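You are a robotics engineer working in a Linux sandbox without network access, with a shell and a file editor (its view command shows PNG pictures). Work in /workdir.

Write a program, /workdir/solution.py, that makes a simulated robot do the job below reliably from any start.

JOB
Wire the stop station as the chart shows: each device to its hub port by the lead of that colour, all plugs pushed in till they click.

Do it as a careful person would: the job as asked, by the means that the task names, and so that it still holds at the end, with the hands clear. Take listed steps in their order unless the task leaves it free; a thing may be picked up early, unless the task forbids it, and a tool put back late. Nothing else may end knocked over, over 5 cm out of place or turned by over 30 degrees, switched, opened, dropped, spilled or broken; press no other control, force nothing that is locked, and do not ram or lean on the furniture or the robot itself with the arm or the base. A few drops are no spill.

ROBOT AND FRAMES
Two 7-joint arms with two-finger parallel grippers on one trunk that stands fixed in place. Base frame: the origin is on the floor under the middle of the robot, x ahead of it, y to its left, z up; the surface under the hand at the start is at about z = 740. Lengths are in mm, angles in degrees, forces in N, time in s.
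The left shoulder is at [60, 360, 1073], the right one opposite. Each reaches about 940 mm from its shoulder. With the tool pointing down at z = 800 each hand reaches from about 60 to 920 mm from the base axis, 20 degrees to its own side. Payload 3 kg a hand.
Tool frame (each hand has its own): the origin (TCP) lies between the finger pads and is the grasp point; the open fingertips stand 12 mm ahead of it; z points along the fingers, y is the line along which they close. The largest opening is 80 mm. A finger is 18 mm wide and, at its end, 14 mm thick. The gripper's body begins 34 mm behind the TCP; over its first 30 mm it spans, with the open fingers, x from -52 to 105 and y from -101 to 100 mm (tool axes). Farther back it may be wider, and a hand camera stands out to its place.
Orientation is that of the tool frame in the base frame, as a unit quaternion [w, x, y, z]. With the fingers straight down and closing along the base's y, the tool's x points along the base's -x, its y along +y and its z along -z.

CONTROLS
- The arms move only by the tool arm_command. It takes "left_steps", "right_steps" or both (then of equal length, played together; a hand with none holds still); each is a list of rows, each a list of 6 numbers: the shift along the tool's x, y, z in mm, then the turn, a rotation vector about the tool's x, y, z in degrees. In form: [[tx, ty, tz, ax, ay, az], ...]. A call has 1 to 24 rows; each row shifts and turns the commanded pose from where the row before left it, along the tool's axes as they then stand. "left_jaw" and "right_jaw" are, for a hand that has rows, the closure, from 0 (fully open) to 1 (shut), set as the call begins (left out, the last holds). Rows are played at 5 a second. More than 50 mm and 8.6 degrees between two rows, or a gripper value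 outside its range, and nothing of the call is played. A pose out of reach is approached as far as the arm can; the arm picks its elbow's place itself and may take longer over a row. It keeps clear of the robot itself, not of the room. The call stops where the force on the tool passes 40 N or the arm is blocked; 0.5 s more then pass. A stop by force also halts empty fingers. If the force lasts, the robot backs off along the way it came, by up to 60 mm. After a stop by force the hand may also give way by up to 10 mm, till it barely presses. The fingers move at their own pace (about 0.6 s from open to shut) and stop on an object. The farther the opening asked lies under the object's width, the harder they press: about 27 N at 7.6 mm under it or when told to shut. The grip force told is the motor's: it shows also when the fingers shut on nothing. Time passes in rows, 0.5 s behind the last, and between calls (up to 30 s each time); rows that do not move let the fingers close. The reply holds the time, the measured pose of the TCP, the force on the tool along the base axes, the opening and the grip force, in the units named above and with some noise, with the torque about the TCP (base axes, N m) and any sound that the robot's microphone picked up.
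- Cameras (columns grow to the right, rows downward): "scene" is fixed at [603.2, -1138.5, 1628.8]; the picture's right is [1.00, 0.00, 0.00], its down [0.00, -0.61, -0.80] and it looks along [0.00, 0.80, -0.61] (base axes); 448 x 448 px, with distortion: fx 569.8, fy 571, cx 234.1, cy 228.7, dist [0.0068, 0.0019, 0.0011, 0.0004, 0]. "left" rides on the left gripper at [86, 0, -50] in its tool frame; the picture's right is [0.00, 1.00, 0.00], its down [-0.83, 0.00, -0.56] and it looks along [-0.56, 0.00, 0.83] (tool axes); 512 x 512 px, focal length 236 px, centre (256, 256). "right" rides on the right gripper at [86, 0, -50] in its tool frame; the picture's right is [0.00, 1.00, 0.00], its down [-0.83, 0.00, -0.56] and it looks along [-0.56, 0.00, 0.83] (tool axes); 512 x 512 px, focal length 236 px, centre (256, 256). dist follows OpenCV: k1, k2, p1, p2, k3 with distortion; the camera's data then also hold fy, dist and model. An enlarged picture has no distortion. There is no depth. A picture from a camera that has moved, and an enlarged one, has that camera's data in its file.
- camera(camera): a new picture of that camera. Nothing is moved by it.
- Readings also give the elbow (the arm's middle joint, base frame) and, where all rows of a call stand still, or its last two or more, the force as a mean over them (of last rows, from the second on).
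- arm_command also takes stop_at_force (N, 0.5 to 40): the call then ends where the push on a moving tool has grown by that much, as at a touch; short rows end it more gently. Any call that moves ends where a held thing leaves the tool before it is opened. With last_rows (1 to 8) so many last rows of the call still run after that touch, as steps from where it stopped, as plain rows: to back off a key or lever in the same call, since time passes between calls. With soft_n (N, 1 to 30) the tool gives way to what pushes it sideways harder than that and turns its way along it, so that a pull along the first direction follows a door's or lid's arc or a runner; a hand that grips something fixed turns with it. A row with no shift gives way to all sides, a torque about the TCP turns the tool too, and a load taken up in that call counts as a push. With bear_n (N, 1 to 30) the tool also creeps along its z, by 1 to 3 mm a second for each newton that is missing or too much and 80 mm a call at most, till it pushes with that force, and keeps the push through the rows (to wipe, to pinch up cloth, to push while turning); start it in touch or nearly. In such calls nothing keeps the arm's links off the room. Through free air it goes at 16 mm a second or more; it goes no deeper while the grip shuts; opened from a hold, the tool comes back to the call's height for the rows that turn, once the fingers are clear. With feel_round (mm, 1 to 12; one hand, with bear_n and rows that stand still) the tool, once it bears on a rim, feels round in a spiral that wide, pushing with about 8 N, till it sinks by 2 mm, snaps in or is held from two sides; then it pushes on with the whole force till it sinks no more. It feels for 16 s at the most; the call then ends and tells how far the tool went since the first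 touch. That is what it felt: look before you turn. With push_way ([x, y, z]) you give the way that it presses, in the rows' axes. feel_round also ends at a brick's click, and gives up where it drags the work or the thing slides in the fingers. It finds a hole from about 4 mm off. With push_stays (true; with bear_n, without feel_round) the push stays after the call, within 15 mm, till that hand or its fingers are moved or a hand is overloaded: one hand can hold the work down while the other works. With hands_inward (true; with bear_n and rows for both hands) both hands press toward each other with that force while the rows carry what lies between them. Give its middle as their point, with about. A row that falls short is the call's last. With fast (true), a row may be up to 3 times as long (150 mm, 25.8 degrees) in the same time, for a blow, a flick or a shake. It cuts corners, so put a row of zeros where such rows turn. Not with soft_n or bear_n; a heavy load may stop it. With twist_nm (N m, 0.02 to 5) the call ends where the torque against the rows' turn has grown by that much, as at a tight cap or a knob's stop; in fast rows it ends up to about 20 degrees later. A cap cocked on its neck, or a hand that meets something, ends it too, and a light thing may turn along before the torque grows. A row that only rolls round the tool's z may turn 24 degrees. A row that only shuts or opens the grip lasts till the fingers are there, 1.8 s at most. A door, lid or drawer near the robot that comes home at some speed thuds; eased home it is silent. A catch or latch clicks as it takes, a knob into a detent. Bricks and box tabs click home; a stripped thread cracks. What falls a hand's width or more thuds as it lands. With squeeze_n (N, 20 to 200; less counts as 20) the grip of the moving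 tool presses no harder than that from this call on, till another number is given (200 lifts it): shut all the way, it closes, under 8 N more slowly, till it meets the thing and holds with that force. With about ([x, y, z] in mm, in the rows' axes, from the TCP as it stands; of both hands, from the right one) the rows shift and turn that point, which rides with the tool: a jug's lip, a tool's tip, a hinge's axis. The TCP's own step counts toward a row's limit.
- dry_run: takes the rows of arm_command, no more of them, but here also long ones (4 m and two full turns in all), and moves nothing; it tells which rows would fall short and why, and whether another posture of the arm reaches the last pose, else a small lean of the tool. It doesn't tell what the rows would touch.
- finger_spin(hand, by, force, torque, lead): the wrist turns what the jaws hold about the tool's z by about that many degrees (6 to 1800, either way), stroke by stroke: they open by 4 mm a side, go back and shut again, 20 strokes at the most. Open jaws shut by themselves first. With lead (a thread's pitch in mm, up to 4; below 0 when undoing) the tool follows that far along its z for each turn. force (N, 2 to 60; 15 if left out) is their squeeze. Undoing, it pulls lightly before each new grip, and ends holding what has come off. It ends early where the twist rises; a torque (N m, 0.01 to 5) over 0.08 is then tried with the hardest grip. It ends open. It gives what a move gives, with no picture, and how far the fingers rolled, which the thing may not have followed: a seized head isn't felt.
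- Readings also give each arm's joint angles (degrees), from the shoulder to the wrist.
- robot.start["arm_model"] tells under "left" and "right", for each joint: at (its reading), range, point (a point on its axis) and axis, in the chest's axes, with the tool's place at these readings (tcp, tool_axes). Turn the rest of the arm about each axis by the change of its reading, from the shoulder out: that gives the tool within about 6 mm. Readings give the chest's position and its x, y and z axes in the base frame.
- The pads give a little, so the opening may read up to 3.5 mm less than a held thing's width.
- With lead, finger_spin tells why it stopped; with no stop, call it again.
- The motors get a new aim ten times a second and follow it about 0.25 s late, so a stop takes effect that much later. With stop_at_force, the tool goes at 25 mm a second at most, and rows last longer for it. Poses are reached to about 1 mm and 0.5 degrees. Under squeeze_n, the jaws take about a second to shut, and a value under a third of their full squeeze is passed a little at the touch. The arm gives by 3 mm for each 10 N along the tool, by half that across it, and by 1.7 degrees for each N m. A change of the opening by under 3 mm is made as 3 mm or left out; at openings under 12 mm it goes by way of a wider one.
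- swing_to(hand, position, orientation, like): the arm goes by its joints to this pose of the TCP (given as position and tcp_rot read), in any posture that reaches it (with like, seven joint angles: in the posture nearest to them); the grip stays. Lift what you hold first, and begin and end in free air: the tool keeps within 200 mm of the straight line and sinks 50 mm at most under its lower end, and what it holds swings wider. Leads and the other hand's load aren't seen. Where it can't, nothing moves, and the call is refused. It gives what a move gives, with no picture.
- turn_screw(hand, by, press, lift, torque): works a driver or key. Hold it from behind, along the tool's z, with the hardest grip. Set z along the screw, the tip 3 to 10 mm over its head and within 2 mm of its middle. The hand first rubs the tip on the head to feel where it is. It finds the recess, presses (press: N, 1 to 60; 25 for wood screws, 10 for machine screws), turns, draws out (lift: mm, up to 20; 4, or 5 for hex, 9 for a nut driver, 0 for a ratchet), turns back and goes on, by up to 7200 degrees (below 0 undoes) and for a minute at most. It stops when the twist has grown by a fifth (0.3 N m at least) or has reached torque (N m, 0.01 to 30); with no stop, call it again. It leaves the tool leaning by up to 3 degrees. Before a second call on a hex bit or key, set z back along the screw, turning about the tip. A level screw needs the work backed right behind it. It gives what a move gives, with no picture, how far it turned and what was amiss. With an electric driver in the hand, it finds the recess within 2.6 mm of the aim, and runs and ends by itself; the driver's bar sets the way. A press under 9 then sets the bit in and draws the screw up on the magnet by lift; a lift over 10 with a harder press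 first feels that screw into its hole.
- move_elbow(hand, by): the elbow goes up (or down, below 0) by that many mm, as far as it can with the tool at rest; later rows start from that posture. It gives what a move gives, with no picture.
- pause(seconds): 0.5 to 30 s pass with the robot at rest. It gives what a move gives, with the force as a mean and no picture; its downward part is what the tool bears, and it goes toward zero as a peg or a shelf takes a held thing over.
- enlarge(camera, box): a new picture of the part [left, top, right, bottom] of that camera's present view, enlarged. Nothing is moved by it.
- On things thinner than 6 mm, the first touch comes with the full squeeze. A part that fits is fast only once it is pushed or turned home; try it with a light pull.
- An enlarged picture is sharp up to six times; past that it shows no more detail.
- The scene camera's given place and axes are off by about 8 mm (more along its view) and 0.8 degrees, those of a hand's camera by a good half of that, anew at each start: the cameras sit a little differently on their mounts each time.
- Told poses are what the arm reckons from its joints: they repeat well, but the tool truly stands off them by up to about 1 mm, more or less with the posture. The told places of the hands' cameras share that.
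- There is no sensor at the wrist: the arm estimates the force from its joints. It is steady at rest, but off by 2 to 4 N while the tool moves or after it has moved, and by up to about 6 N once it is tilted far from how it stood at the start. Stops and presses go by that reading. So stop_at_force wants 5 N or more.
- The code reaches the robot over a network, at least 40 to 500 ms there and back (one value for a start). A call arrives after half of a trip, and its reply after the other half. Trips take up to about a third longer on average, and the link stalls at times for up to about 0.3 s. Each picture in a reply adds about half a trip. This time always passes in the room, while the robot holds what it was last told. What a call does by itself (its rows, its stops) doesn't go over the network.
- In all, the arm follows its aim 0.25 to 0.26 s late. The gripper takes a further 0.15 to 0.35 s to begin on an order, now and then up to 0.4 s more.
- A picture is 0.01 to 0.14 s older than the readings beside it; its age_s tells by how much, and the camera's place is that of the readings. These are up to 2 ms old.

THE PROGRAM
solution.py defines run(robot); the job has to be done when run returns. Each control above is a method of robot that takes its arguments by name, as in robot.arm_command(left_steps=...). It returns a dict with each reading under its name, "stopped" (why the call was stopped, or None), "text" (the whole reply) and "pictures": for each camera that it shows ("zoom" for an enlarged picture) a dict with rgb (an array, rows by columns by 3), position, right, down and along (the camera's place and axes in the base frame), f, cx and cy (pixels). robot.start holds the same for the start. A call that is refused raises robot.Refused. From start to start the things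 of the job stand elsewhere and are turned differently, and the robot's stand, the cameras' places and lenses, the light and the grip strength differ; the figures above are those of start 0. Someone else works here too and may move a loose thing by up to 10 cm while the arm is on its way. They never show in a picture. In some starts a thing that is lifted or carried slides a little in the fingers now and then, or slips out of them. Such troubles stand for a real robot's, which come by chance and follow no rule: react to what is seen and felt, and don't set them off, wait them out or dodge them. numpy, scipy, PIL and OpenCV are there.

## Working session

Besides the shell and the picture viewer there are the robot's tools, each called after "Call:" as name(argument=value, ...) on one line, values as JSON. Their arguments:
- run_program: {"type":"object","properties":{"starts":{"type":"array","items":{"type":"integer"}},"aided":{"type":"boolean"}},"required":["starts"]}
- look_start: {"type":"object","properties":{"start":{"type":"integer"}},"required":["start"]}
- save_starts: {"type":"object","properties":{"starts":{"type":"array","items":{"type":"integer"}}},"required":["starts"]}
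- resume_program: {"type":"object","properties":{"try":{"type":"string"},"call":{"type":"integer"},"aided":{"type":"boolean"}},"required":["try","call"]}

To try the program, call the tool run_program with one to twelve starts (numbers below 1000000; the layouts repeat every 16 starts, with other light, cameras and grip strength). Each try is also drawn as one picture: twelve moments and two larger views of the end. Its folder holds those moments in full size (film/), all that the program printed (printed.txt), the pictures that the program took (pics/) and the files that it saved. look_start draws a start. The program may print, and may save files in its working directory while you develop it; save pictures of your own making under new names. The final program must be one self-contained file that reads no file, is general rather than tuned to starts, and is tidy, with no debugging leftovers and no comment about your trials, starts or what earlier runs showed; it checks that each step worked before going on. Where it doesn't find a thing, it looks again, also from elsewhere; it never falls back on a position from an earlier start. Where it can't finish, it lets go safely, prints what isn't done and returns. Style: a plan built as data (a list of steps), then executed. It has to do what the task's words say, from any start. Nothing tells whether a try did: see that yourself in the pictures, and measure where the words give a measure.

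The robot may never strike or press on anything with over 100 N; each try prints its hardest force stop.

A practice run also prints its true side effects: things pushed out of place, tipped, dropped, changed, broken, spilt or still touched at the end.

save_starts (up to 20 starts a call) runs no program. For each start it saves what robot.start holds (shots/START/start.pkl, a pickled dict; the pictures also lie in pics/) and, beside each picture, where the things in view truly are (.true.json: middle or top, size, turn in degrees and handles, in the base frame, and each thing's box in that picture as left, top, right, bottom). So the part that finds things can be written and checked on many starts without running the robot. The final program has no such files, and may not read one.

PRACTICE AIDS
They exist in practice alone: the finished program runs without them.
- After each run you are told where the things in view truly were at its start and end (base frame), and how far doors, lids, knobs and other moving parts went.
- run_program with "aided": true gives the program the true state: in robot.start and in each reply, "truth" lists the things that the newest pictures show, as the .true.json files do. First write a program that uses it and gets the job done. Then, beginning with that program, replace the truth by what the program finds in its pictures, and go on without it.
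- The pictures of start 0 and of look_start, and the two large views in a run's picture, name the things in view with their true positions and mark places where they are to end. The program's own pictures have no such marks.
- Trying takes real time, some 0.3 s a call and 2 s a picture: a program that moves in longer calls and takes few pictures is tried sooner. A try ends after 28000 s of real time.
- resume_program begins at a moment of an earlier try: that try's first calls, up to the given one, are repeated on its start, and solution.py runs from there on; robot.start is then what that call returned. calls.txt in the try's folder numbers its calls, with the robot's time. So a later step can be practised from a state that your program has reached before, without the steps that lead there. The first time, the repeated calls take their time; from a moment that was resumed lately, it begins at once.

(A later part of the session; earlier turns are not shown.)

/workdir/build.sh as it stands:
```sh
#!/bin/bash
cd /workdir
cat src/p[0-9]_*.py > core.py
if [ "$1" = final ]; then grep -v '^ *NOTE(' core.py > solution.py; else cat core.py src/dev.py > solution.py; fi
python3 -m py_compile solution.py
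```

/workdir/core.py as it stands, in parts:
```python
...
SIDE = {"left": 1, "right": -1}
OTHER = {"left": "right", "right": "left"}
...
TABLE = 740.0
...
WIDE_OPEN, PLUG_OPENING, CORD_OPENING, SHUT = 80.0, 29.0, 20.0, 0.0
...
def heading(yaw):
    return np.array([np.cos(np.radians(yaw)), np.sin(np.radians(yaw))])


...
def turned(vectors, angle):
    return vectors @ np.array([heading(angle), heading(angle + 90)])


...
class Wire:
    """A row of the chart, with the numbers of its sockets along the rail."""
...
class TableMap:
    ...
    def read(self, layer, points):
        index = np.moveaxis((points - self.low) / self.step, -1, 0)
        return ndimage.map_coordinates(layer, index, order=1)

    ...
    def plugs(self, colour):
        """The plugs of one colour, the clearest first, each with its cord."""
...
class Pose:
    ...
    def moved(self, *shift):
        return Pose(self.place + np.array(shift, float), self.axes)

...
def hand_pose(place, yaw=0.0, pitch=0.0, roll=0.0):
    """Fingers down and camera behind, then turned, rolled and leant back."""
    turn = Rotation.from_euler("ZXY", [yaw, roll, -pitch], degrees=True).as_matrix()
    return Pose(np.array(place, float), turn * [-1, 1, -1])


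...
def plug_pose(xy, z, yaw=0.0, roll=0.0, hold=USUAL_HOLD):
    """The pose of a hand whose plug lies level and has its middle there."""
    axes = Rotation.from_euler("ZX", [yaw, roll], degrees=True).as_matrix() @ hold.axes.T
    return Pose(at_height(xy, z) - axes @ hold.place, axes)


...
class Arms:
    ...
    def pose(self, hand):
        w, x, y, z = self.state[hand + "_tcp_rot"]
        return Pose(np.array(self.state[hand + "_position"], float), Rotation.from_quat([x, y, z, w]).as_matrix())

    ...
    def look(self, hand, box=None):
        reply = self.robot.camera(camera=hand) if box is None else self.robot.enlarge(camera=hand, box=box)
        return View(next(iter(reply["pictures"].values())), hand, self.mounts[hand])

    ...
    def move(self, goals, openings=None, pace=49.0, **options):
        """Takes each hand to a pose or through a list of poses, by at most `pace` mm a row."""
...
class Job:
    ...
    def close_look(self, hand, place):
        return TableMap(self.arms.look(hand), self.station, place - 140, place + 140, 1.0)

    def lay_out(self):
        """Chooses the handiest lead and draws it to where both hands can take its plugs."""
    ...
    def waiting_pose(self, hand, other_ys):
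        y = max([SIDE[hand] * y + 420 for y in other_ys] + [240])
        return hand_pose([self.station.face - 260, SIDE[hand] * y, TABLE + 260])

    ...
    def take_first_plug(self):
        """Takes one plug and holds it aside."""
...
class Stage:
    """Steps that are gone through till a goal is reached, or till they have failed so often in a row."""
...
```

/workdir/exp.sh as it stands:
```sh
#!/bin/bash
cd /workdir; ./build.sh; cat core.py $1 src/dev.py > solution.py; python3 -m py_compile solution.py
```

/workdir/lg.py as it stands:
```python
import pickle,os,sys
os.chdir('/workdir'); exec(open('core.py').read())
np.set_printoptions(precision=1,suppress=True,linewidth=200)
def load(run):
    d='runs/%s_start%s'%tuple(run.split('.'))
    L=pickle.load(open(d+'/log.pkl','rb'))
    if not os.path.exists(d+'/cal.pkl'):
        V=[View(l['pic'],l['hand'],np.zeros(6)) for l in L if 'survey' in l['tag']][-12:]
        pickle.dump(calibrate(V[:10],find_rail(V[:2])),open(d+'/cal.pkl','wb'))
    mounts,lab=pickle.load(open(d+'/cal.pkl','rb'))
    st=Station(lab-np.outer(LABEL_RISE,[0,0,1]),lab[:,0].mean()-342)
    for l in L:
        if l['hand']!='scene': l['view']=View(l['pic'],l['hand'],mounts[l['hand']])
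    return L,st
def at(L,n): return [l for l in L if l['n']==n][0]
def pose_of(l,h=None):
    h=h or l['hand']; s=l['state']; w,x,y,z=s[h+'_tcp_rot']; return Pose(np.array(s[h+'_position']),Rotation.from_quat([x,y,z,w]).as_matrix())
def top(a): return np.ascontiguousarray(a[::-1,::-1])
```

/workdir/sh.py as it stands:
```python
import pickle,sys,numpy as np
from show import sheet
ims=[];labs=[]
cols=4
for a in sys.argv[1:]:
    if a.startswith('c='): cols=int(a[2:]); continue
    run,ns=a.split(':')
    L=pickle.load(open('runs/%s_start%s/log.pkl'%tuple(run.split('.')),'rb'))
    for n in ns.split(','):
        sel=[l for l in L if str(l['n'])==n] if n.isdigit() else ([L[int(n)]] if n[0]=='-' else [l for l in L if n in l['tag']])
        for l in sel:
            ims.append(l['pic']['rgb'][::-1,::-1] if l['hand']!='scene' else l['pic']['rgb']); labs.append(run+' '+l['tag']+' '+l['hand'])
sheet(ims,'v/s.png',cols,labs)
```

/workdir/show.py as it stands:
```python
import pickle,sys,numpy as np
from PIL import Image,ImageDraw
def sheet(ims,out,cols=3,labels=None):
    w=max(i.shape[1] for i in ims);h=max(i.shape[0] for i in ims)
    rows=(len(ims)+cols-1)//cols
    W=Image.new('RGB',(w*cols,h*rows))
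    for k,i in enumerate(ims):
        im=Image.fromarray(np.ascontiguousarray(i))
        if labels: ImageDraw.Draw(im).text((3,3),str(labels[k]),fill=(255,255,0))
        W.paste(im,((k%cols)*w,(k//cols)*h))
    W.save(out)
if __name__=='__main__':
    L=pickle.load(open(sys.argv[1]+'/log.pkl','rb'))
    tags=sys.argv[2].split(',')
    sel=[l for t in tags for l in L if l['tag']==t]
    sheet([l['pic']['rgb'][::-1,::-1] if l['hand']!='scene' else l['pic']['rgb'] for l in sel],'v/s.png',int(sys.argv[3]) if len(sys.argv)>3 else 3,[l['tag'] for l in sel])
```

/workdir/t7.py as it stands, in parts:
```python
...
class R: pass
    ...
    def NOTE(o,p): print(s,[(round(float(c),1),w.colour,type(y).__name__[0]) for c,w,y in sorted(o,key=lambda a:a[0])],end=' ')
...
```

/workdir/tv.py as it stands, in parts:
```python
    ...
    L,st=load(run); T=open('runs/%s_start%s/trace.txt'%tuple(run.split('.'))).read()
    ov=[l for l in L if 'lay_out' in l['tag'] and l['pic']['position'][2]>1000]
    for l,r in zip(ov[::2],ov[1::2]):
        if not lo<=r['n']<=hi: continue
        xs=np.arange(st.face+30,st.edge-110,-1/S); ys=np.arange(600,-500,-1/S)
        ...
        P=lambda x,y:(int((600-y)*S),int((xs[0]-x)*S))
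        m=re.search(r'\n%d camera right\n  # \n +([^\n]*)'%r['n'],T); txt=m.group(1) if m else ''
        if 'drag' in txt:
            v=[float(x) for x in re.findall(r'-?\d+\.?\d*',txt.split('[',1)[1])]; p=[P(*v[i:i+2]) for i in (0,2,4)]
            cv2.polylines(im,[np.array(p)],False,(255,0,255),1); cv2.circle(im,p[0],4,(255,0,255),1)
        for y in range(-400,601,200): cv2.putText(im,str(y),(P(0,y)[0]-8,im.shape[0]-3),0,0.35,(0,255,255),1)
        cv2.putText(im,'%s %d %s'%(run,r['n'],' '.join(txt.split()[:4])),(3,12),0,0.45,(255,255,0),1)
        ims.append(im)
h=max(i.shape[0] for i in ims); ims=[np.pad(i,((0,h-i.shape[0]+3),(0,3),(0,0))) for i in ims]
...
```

```bash
cd /workdir && grep -n "camera\|laid\|plug(" runs/022_start1/trace.txt | tail -42 | cut -c1-140 | grep -v "left$"; python3 sh.py c=4 022.1:trial
```

```text
5:3 camera right
11:8 camera right
15:11 camera right
19:14 camera right
25:18 camera right
31:22 camera right
37:25 camera right
40:      blue ['plug(628,25,11 deg,0.96)44', 'plug(617,76,11 deg,0.96)44'] buried 0
48:32 camera scene
50:34 camera scene
53:  # laid (np.float64(633.9165820468056), 40) 0
58:40 camera right
61:      blue ['plug(602,57,-8 deg,0.80)44', 'plug(616,37,10 deg,0.66)44'] buried 0
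72:  # laid (np.float64(633.9165820468056), 40) 0
77:53 camera right
80:      blue ['plug(577,-6,-44 deg,0.93)44', 'plug(614,30,3 deg,0.93)44'] buried 0
91:  # laid (np.float64(603.9165820468056), 20) -20
96:66 camera right
99:      blue ['plug(570,5,-24 deg,0.96)40', 'plug(564,71,-40 deg,0.95)44'] buried 0
112:  # laid (np.float64(543.9165820468056), 40) 10
117:81 camera right
```

View /workdir/v/s.png

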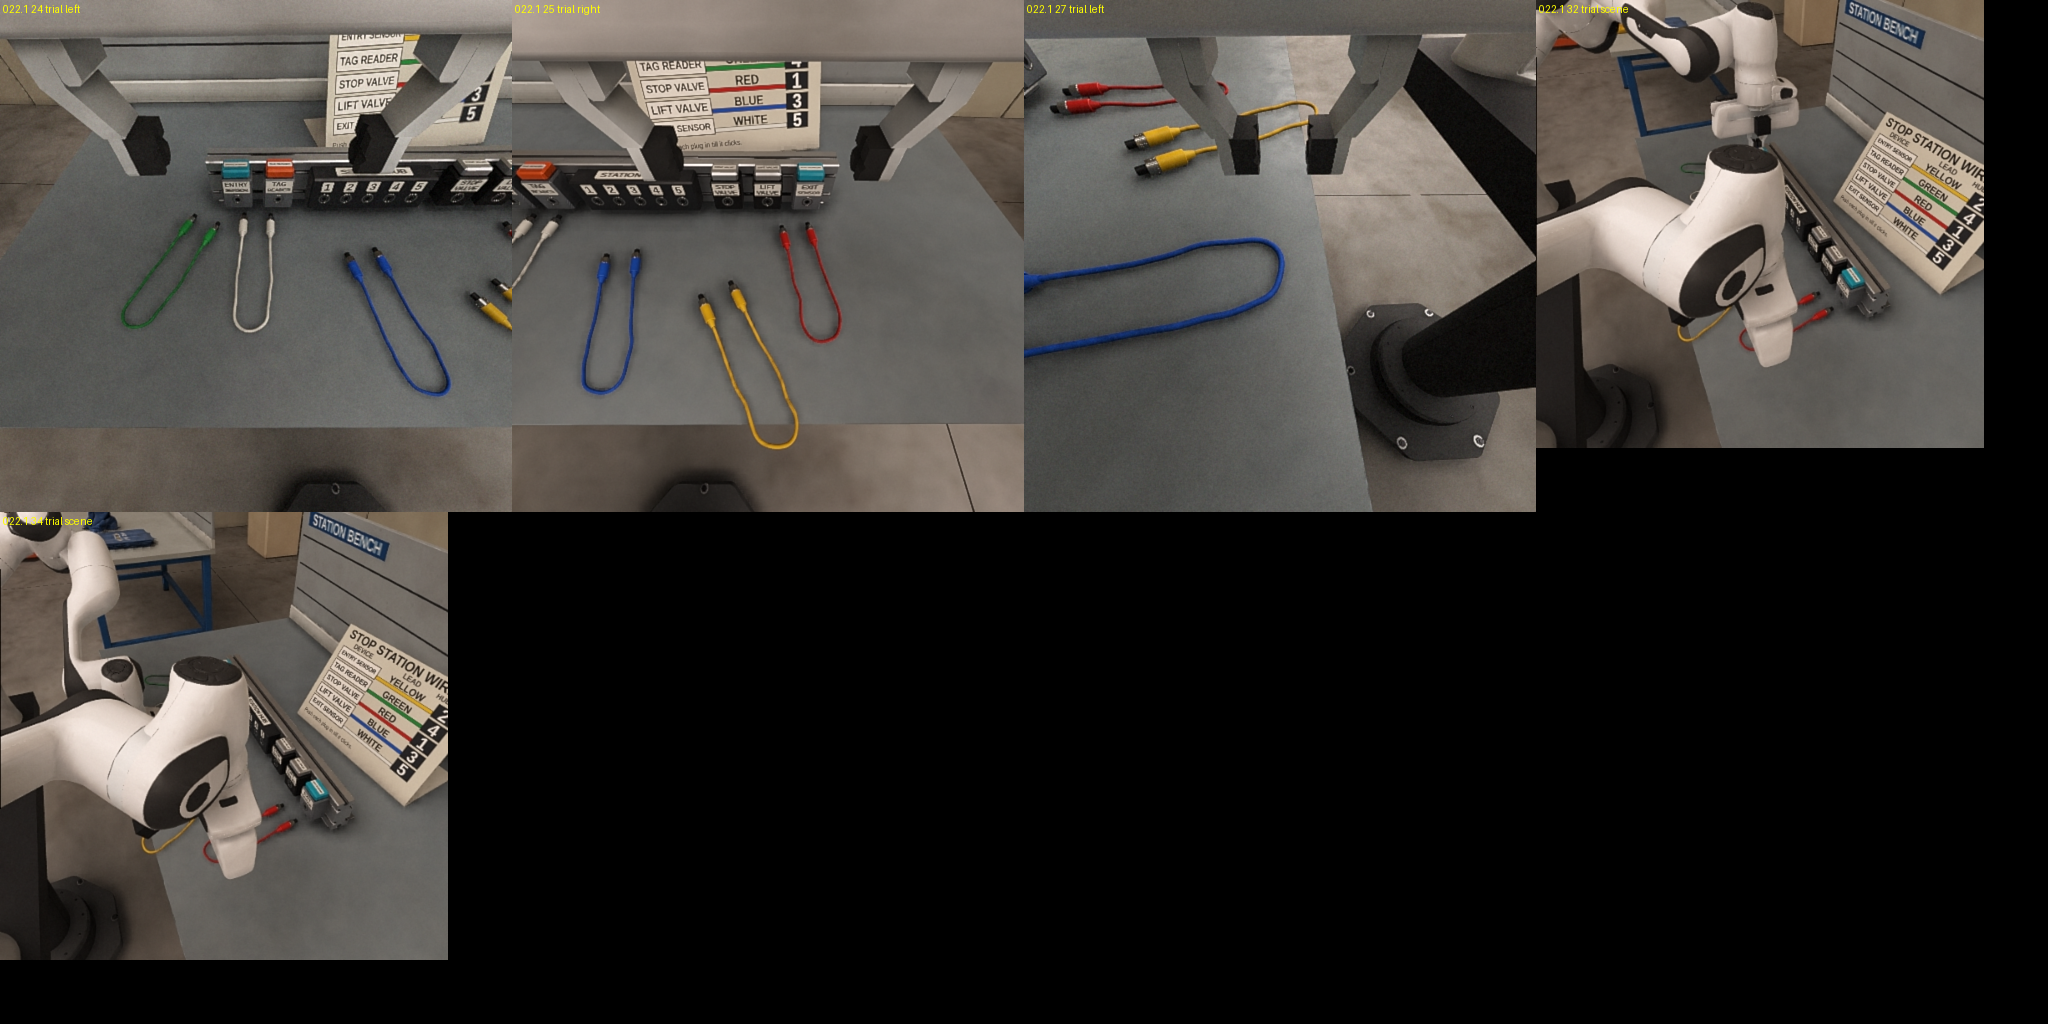

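```bash
cd /workdir && python3 - <<'EOF'
s=open('tv.py').read()
s=s.replace("""ov=[l for l in L if 'lay_out' in l['tag'] and l['pic']['position'][2]>1000]""","""ov=[l for l in L if any(k in l['tag'] for k in ('lay_out','trial','laid')) and l['hand']!='scene' and l['pic']['position'][2]>1000 and l['pic']['along'][2]<-0.8 and abs(l['pic']['along'][1])<0.05]""")
s=s.replace("for l,r in zip(ov[::2],ov[1::2]):\n","for l,r in zip(ov,ov[1:]):\n        if l['hand']!='left' or r['n']!=l['n']+1: continue\n")
s=s.replace("r'\\n%d camera right\\n  # \\n +([^\\n]*)'","r'\\n%d camera right\\n(?:\\d+ t [^\\n]*\\n)*  # \\n +([^\\n]*)'")
open('tv.py','w').write(s)
EOF
python3 tv.py c=2 022.1:30-99
```

```text
(no output)
```

View /workdir/v/s.png

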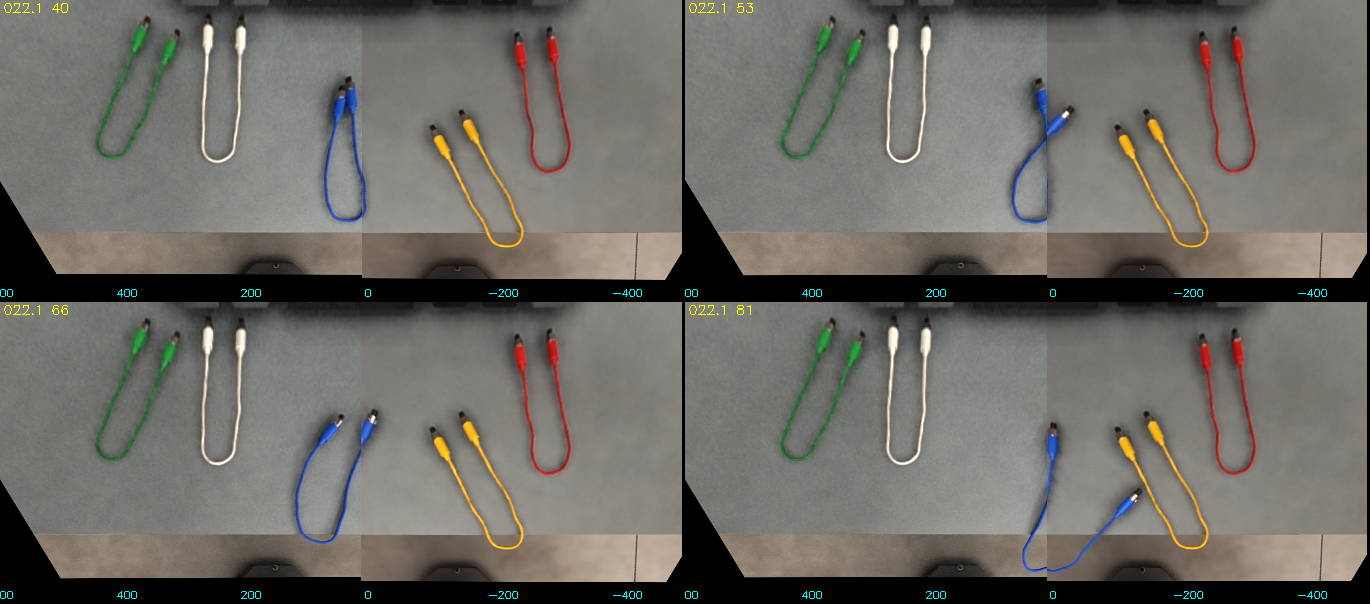

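```bash
cd /workdir && python3 tv.py c=3 021.36:25-90 021.36:240-242 021.37:60-205 021.39:180-225 021.32:230-262
```

```text
(no output)
```

View /workdir/v/s.png

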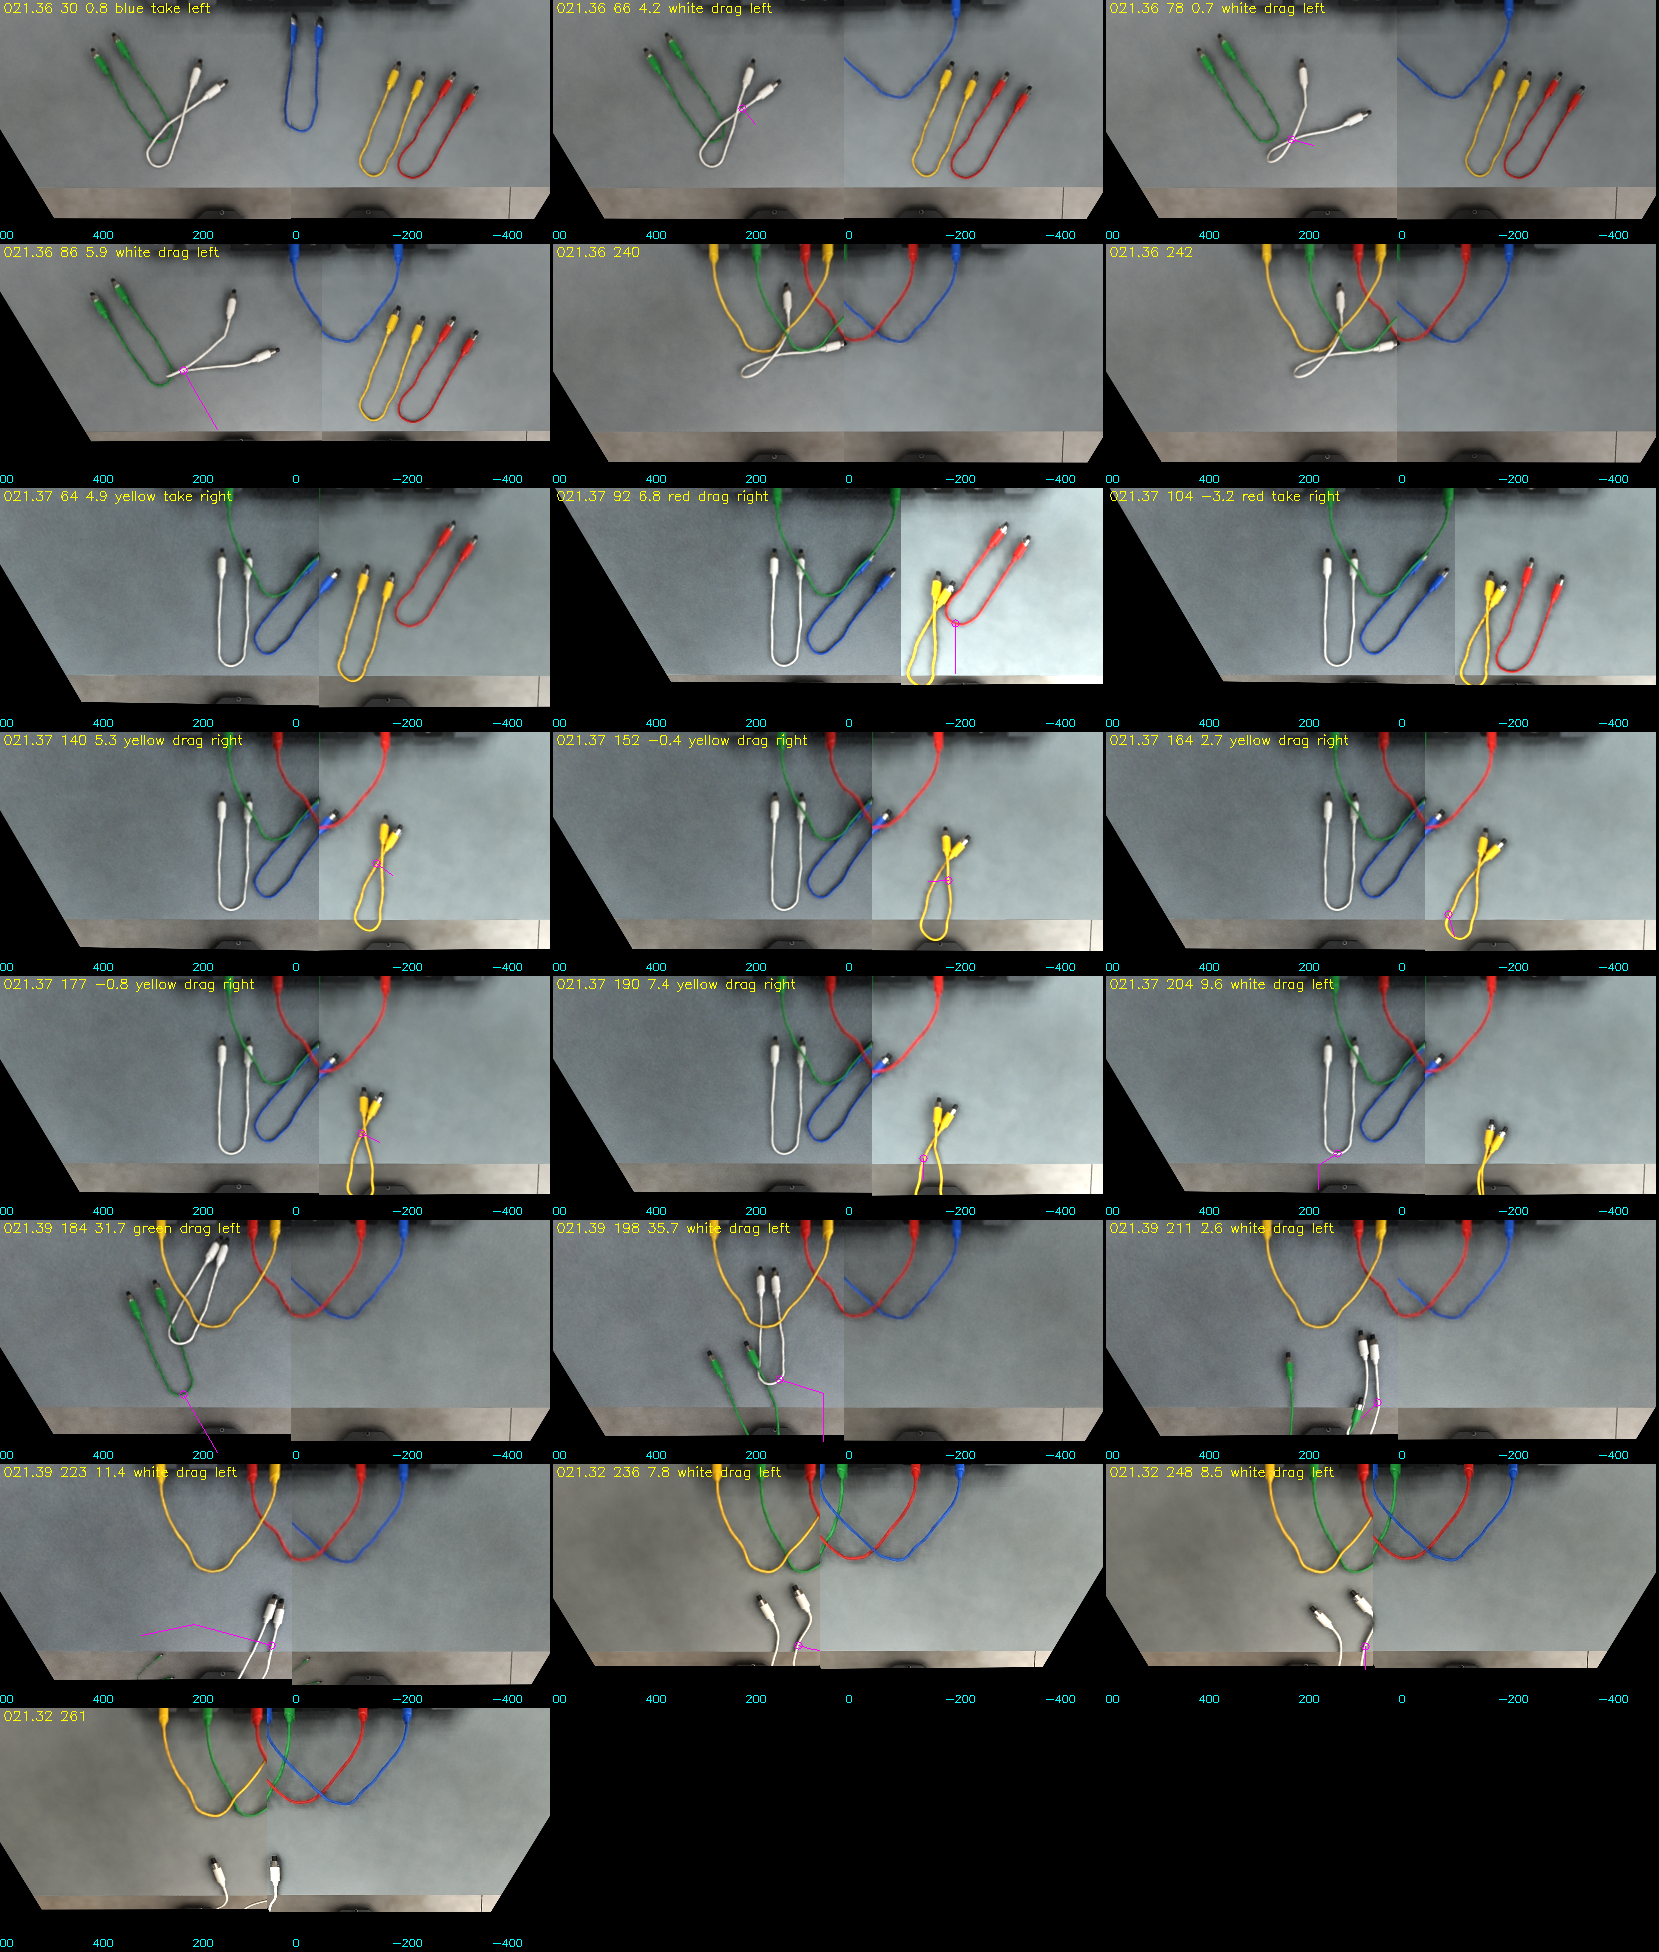

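```bash
cd /workdir && grep -l "left the tool\|slipped" runs/*/trace.txt; grep -h "^  #  \[" runs/021*/trace.txt | awk '{gsub(/[\[\]]/,""); if ($5>4 || $5<-4 || $4<-10 || $4>-6) print}' ; grep -h "^  #  \[" runs/021*/trace.txt | wc -l; cat > e10.py <<'EOF'

def present(job, hand, goal, yaw, D, mid, aside, pace=25, wait=0, snap=False):
    arms, side, other = job.arms, SIDE[hand], OTHER[hand]
    hy = -20 * side
    def at(xy, z, y=hy, roll=0):
        return plug_pose(xy, TABLE + z, y, roll)
    here = arms.pose(hand)
    over = np.array(goal) + 25 * heading(yaw) + 70 * heading(hy)
    arms.move({other: job.waiting_pose(other, [goal[1] - side * 60])}, {other: PLUG_OPENING})
    arms.move({hand: [here.moved(0, 0, 60), at((here.place[:2] + over) / 2, 330), at(over, 450)]}, pace=pace)
    if wait:
        arms.robot.pause(seconds=wait)
    if snap:
        arms.move({other: hand_pose([over[0] - 80, over[1] - side * 330, TABLE + 190], side * 80, 60)})
        arms.look(other)
        arms.move({other: job.waiting_pose(other, [goal[1] - side * 60])})
    arms.move({hand: [at(over, 400), at(over - 0.6 * D * heading(yaw), (400 + mid) / 2 + 25), at(over - D * heading(yaw), mid)]}, pace=pace)
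    arms.move({hand: at(np.array(goal) + turned(np.array([-aside[0], side * aside[1]]), yaw), 50, yaw - side * 15, -side * 10)}, pace=pace)
    arms.move({other: plug_pose(np.array(goal) - 15 * heading(yaw), TABLE + 110, yaw)})
    m = job.close_look(other, np.array(goal))
    NOTE("", "RESULT", goal, yaw, D, mid, aside, *[p for p in m.plugs("blue")])


def trial(job):
    job.wires = [Wire("blue", 8, 4)]
    job.lay_out()
    job.way.first = "left"
    job.way.aside = plug_pose((560, 100), TABLE + 60)
    job.take_first_plug()
    present(job, "left", (560, 20), 0, 200, 250, (100, 230), snap=True)
    present(job, "left", (560, 20), 0, 200, 250, (100, 230))
    present(job, "left", (560, 20), 0, 260, 280, (100, 230))
    present(job, "left", (560, 20), 0, 260, 280, (100, 230), wait=2)
    present(job, "left", (560, 20), 0, 260, 200, (120, 200), pace=15)
    present(job, "left", (560, 20), 20, 260, 200, (70, 180))
    present(job, "left", (560, 20), 20, 200, 300, (70, 180))


PLAN = [PLAN[0], Stage("x", [trial], lambda job: job.wires, 1)]
EOF
./exp.sh e10.py
```

```text
runs/016_start1/trace.txt
runs/016_start6/trace.txt
  #  10.1 -0.9 -5.8 -0.3  0.  65.66162705421448
  #   8.5 -0.5 -5.5 -0.3 -0.  73.52755665779114
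  #   9.3  0.6 -5.9  0.3  0.4 75.30615329742432
  #   9.7 -1.4 -8.3  4.1  0.3 73.56066107749939
  #   8.3  0.1 -4.5 -8.1  0.7 56.69177174568176
  #  12.1 -0.2 -8.1  4.9  0.3 70.46969532966614
  #   11.2   0.2 -10.5   0.6   0.3 72.23023176193237
  #  12.3  0.2 -8.1  4.8  0.6 67.24290251731873
  #  14.1 -0.3 -8.5  4.9  0.1 65.65338969230652
62
```

Call:
run_program(starts=[1], aided=true)

```text
start 1: the program ran to its end; ended at 203 s after 86 calls; force stops 0; side effects: none; picture: runs/023_start1/film.png
truly, at the start (base frame, mm): yellow lead middle [452.0, -189.0, 743.0]; yellow plug middle [544.0, -111.0, 747.0], turned -62.0 degrees; yellow plug middle [569.0, -157.0, 747.0], turned -62.0 degrees; green lead middle [598.0, 397.0, 743.0]; green plug middle [716.0, 373.0, 747.0], turned -114.0 degrees; green plug middle [695.0, 325.0, 747.0], turned -114.0 degrees; red lead middle [576.0, -282.0, 743.0]; red plug middle [688.0, -237.0, 747.0], turned -81.0 degrees; red plug middle [697.0, -289.0, 747.0], turned -81.0 degrees; blue lead middle [510.0, 27.0, 743.0]; blue plug middle [620.0, 77.0, 747.0], turned -78.0 degrees; blue plug middle [630.0, 26.0, 747.0], turned -78.0 degrees; white lead middle [597.0, 246.0, 743.0]; white plug middle [716.0, 265.0, 747.0], turned -93.0 degrees; white plug middle [713.0, 213.0, 747.0], turned -93.0 degrees
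truly, at the end (base frame, mm): yellow lead middle [453.0, -188.0, 743.0]; yellow plug middle [542.0, -112.0, 747.0], turned -63.0 degrees; yellow plug middle [572.0, -155.0, 748.0], turned -65.0 degrees; green lead middle [598.0, 397.0, 743.0]; green plug middle [716.0, 373.0, 747.0], turned -114.0 degrees; green plug middle [695.0, 325.0, 747.0], turned -114.0 degrees; red lead middle [576.0, -282.0, 743.0]; red plug middle [688.0, -237.0, 747.0], turned -81.0 degrees; red plug middle [697.0, -289.0, 747.0], turned -81.0 degrees; blue lead middle [370.0, 128.0, 725.0]; blue plug middle [496.0, 167.0, 750.0], turned -99.0 degrees; blue plug middle [433.0, -2.0, 749.0], turned -135.0 degrees; white lead middle [597.0, 246.0, 743.0]; white plug middle [716.0, 265.0, 747.0], turned -93.0 degrees; white plug middle [713.0, 213.0, 747.0], turned -93.0 degrees
All leads are plugged in as the chart shows.
```

```bash
cd /workdir && grep "RESULT\|TROUBLE\|SHORT" runs/023_start1/trace.txt | cut -c1-170; python3 - <<'EOF'
import pickle
L=pickle.load(open('runs/023_start1/log.pkl','rb'))
print([l['n'] for l in L][-10:])
open('v/ns','w').write(','.join(str(l['n']) for l in L[-8:]))
EOF
python3 sh.py c=4 023.1:$(cat v/ns)
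```

```text
  #  RESULT (560, 20) 0 200 250 (100, 230) plug(471,27,-39 deg,0.95)
  #  RESULT (560, 20) 0 200 250 (100, 230) plug(463,8,-36 deg,0.85)
  #  RESULT (560, 20) 0 260 280 (100, 230)
  #  RESULT (560, 20) 0 260 280 (100, 230)
  #  RESULT (560, 20) 0 260 200 (120, 200)
SHORT ['left hand out of reach, approached as far as the arm can: row 9 (row 9: joint 6, 7 at its end (1 is at the shoulder); short by 13.0 mm and 1.0 degrees)'] [-96.5, 
SHORT ['left hand out of reach, approached as far as the arm can: row 1 (row 1: joint 6, 7 at its end (1 is at the shoulder); short by 9.0 mm and 1.0 degrees)'] [-96.4, -
  # TROUBLE trial the left hand did not arrive 
SHORT ['left hand out of reach, approached as far as the arm can: row 6 (row 6: joint 6, 7 at its end (1 is at the shoulder); short by 11.0 mm and 2.0 degrees)'] [-100.5,
  # TROUBLE recover lay_back the left hand did not arrive
SHORT ['left hand out of reach, approached as far as the arm can: row 4 (row 4: joint 6, 7 at its end (1 is at the shoulder); short by 24.0 mm and 0.0 degrees)'] [-90.8, 
  # TROUBLE recover free_hands the left hand did not arrive
[25, 28, 36, 41, 48, 55, 63, 71, 75, 76]
```

View /workdir/v/s.png

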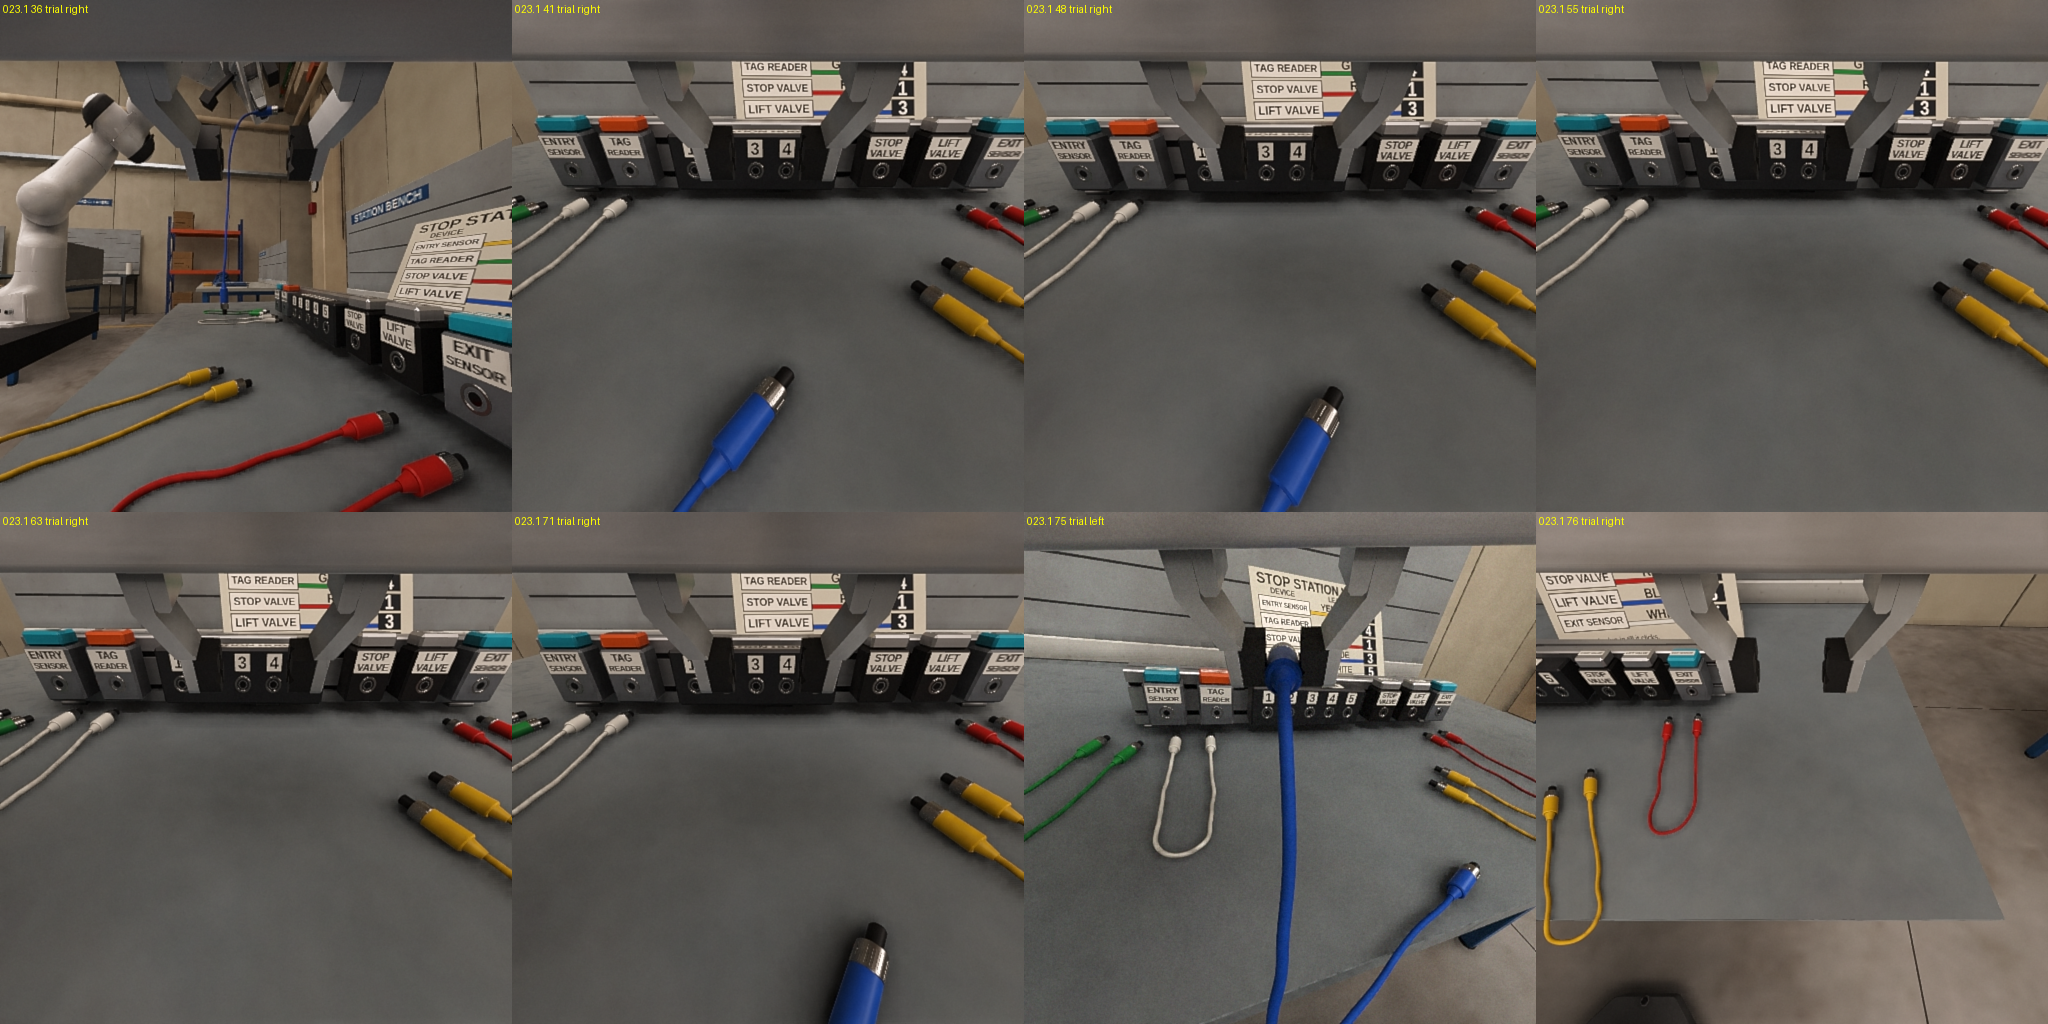

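```bash
cd /workdir && cat e7.py | head -40; sed -n 1,60p kin.py; python3 -c "
import pickle;s=pickle.load(open('shots/0/start.pkl','rb'));print(s['arm_model']['left']['range'],s['arm_model']['right']['range'])"
```

```text
def run(robot):
    job = Job(robot); arms = job.arms
    NOTE("survey"); job.survey()
    for hand, idx in (("left", (0, 1, 3)), ("right", (7, 8, 9))):
        arms.move({OTHER[hand]: job.waiting_pose(OTHER[hand], [0])})
        for i in idx:
            x, y, z = job.station.sockets[i]
            for pitch, roll in ((-8, 0), (0, 0), (0, 12), (7, 12)):
                arms.move({hand: hand_pose([x - 25, y, 835], 0, pitch, -SIDE[hand] * roll)}, {hand: 15})
                try:
                    arms.move({hand: hand_pose([x - 25, y, 778], 0, pitch, -SIDE[hand] * roll)}, pace=4.0, stop_at_force=7)
                except Trouble:
                    pass
                print(i, pitch, roll, arms.pose(hand).place[2])
                arms.move({hand: arms.pose(hand).at_height(845)})
        arms.move({hand: job.waiting_pose(hand, [0])})
import numpy as np,pickle
from scipy.spatial.transform import Rotation as R
from scipy import optimize
S=pickle.load(open('shots/0/start.pkl','rb'))
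def fk(hand,q,model=None,chest=None):
    m=(model or S['arm_model'])[hand]; c=np.array(chest or S['chest position'])
    Rm=np.eye(3); t=np.zeros(3); pts=[];axs=[]
    for i in range(7):
        p=Rm@np.array(m['point'][i])+t; a=Rm@np.array(m['axis'][i]); a/=np.linalg.norm(a)
        pts.append(p+c);axs.append(a)
        r=R.from_rotvec(a*np.radians(q[i]-m['at'][i])).as_matrix()
        Rm=r@Rm; t=r@(t-p)+p
    return Rm@np.array(m['tcp'])+t+c, Rm@np.array(m['tool_axes']).T, np.array(pts), np.array(axs)
def swivel(hand,q):
    _,_,p,_=fk(hand,q); s,e,w=p[1],p[3],p[4]
    u=(w-s)/np.linalg.norm(w-s); up=np.array([0,0,1.])-u[2]*u; up/=np.linalg.norm(up); left=np.cross(up,u)
    return np.degrees(np.arctan2((e-s)@left*(1 if hand=='left' else -1),(e-s)@up))
def ik(hand,pose,sw,q0):
    def f(q):
        p,A,_,_=fk(hand,q)
        return np.r_[p-pose.place,3*R.from_matrix(A.T@pose.axes).as_rotvec(degrees=True),swivel(hand,q)-sw]
    r=optimize.least_squares(f,q0); return r.x,np.abs(r.fun).max()
def segd(a,b,c,d):
    t=np.linspace(0,1,15)[:,None]; P=a+(b-a)*t; Q=c+(d-c)*t
    return np.linalg.norm(P[:,None]-Q,axis=-1).min()
def parts(hand,q):
    p,A,pts,ax=fk(hand,q); z=A[:,2]; f=p-207*z
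    return dict(up=(pts[1],pts[3]),fore=(pts[3],pts[4]),j6=(pts[4]-50*ax[5],pts[4]+50*ax[5]),link=(pts[4],f),fl=(f-50*z,p-110*z))
def near(ql,qr):
    a,b=parts('left',ql),parts('right',qr)
    return sorted((round(segd(*a[i],*b[j])),i,j) for i in a for j in b)[:3]
def jac(hand,q):
    p,A,pts,ax=fk(hand,q)
    return p,A,np.vstack([np.cross(ax,p-pts).T/1000,ax.T*0.3])
def track(hand,q,pose,n=40):
    from scipy.spatial.transform import Slerp
    q=np.array(q,float); p0,A0,_=jac(hand,q); sl=Slerp([0,1],R.from_matrix([A0,pose.axes])); qs=[]
    for s in np.linspace(0,1,n+1)[1:]:
        for _ in range(2):
            p,A,J=jac(hand,q)
            e=np.r_[(p0+(pose.place-p0)*s-p)/1000,0.3*(sl(s)*R.from_matrix(A).inv()).as_rotvec()]
            q+=np.degrees(J.T@np.linalg.solve(J@J.T+1e-5*np.eye(6),e))
        qs.append(q.copy())
    return np.array(qs)
[[-164.0, 164.0], [-99.0, 99.0], [-164.0, 164.0], [6.0, 174.0], [-164.0, 164.0], [-33.0, 179.0], [-209.0, 119.0]] [[-164.0, 164.0], [-99.0, 99.0], [-164.0, 164.0], [6.0, 174.0], [-164.0, 164.0], [-33.0, 179.0], [-209.0, 119.0]]
```

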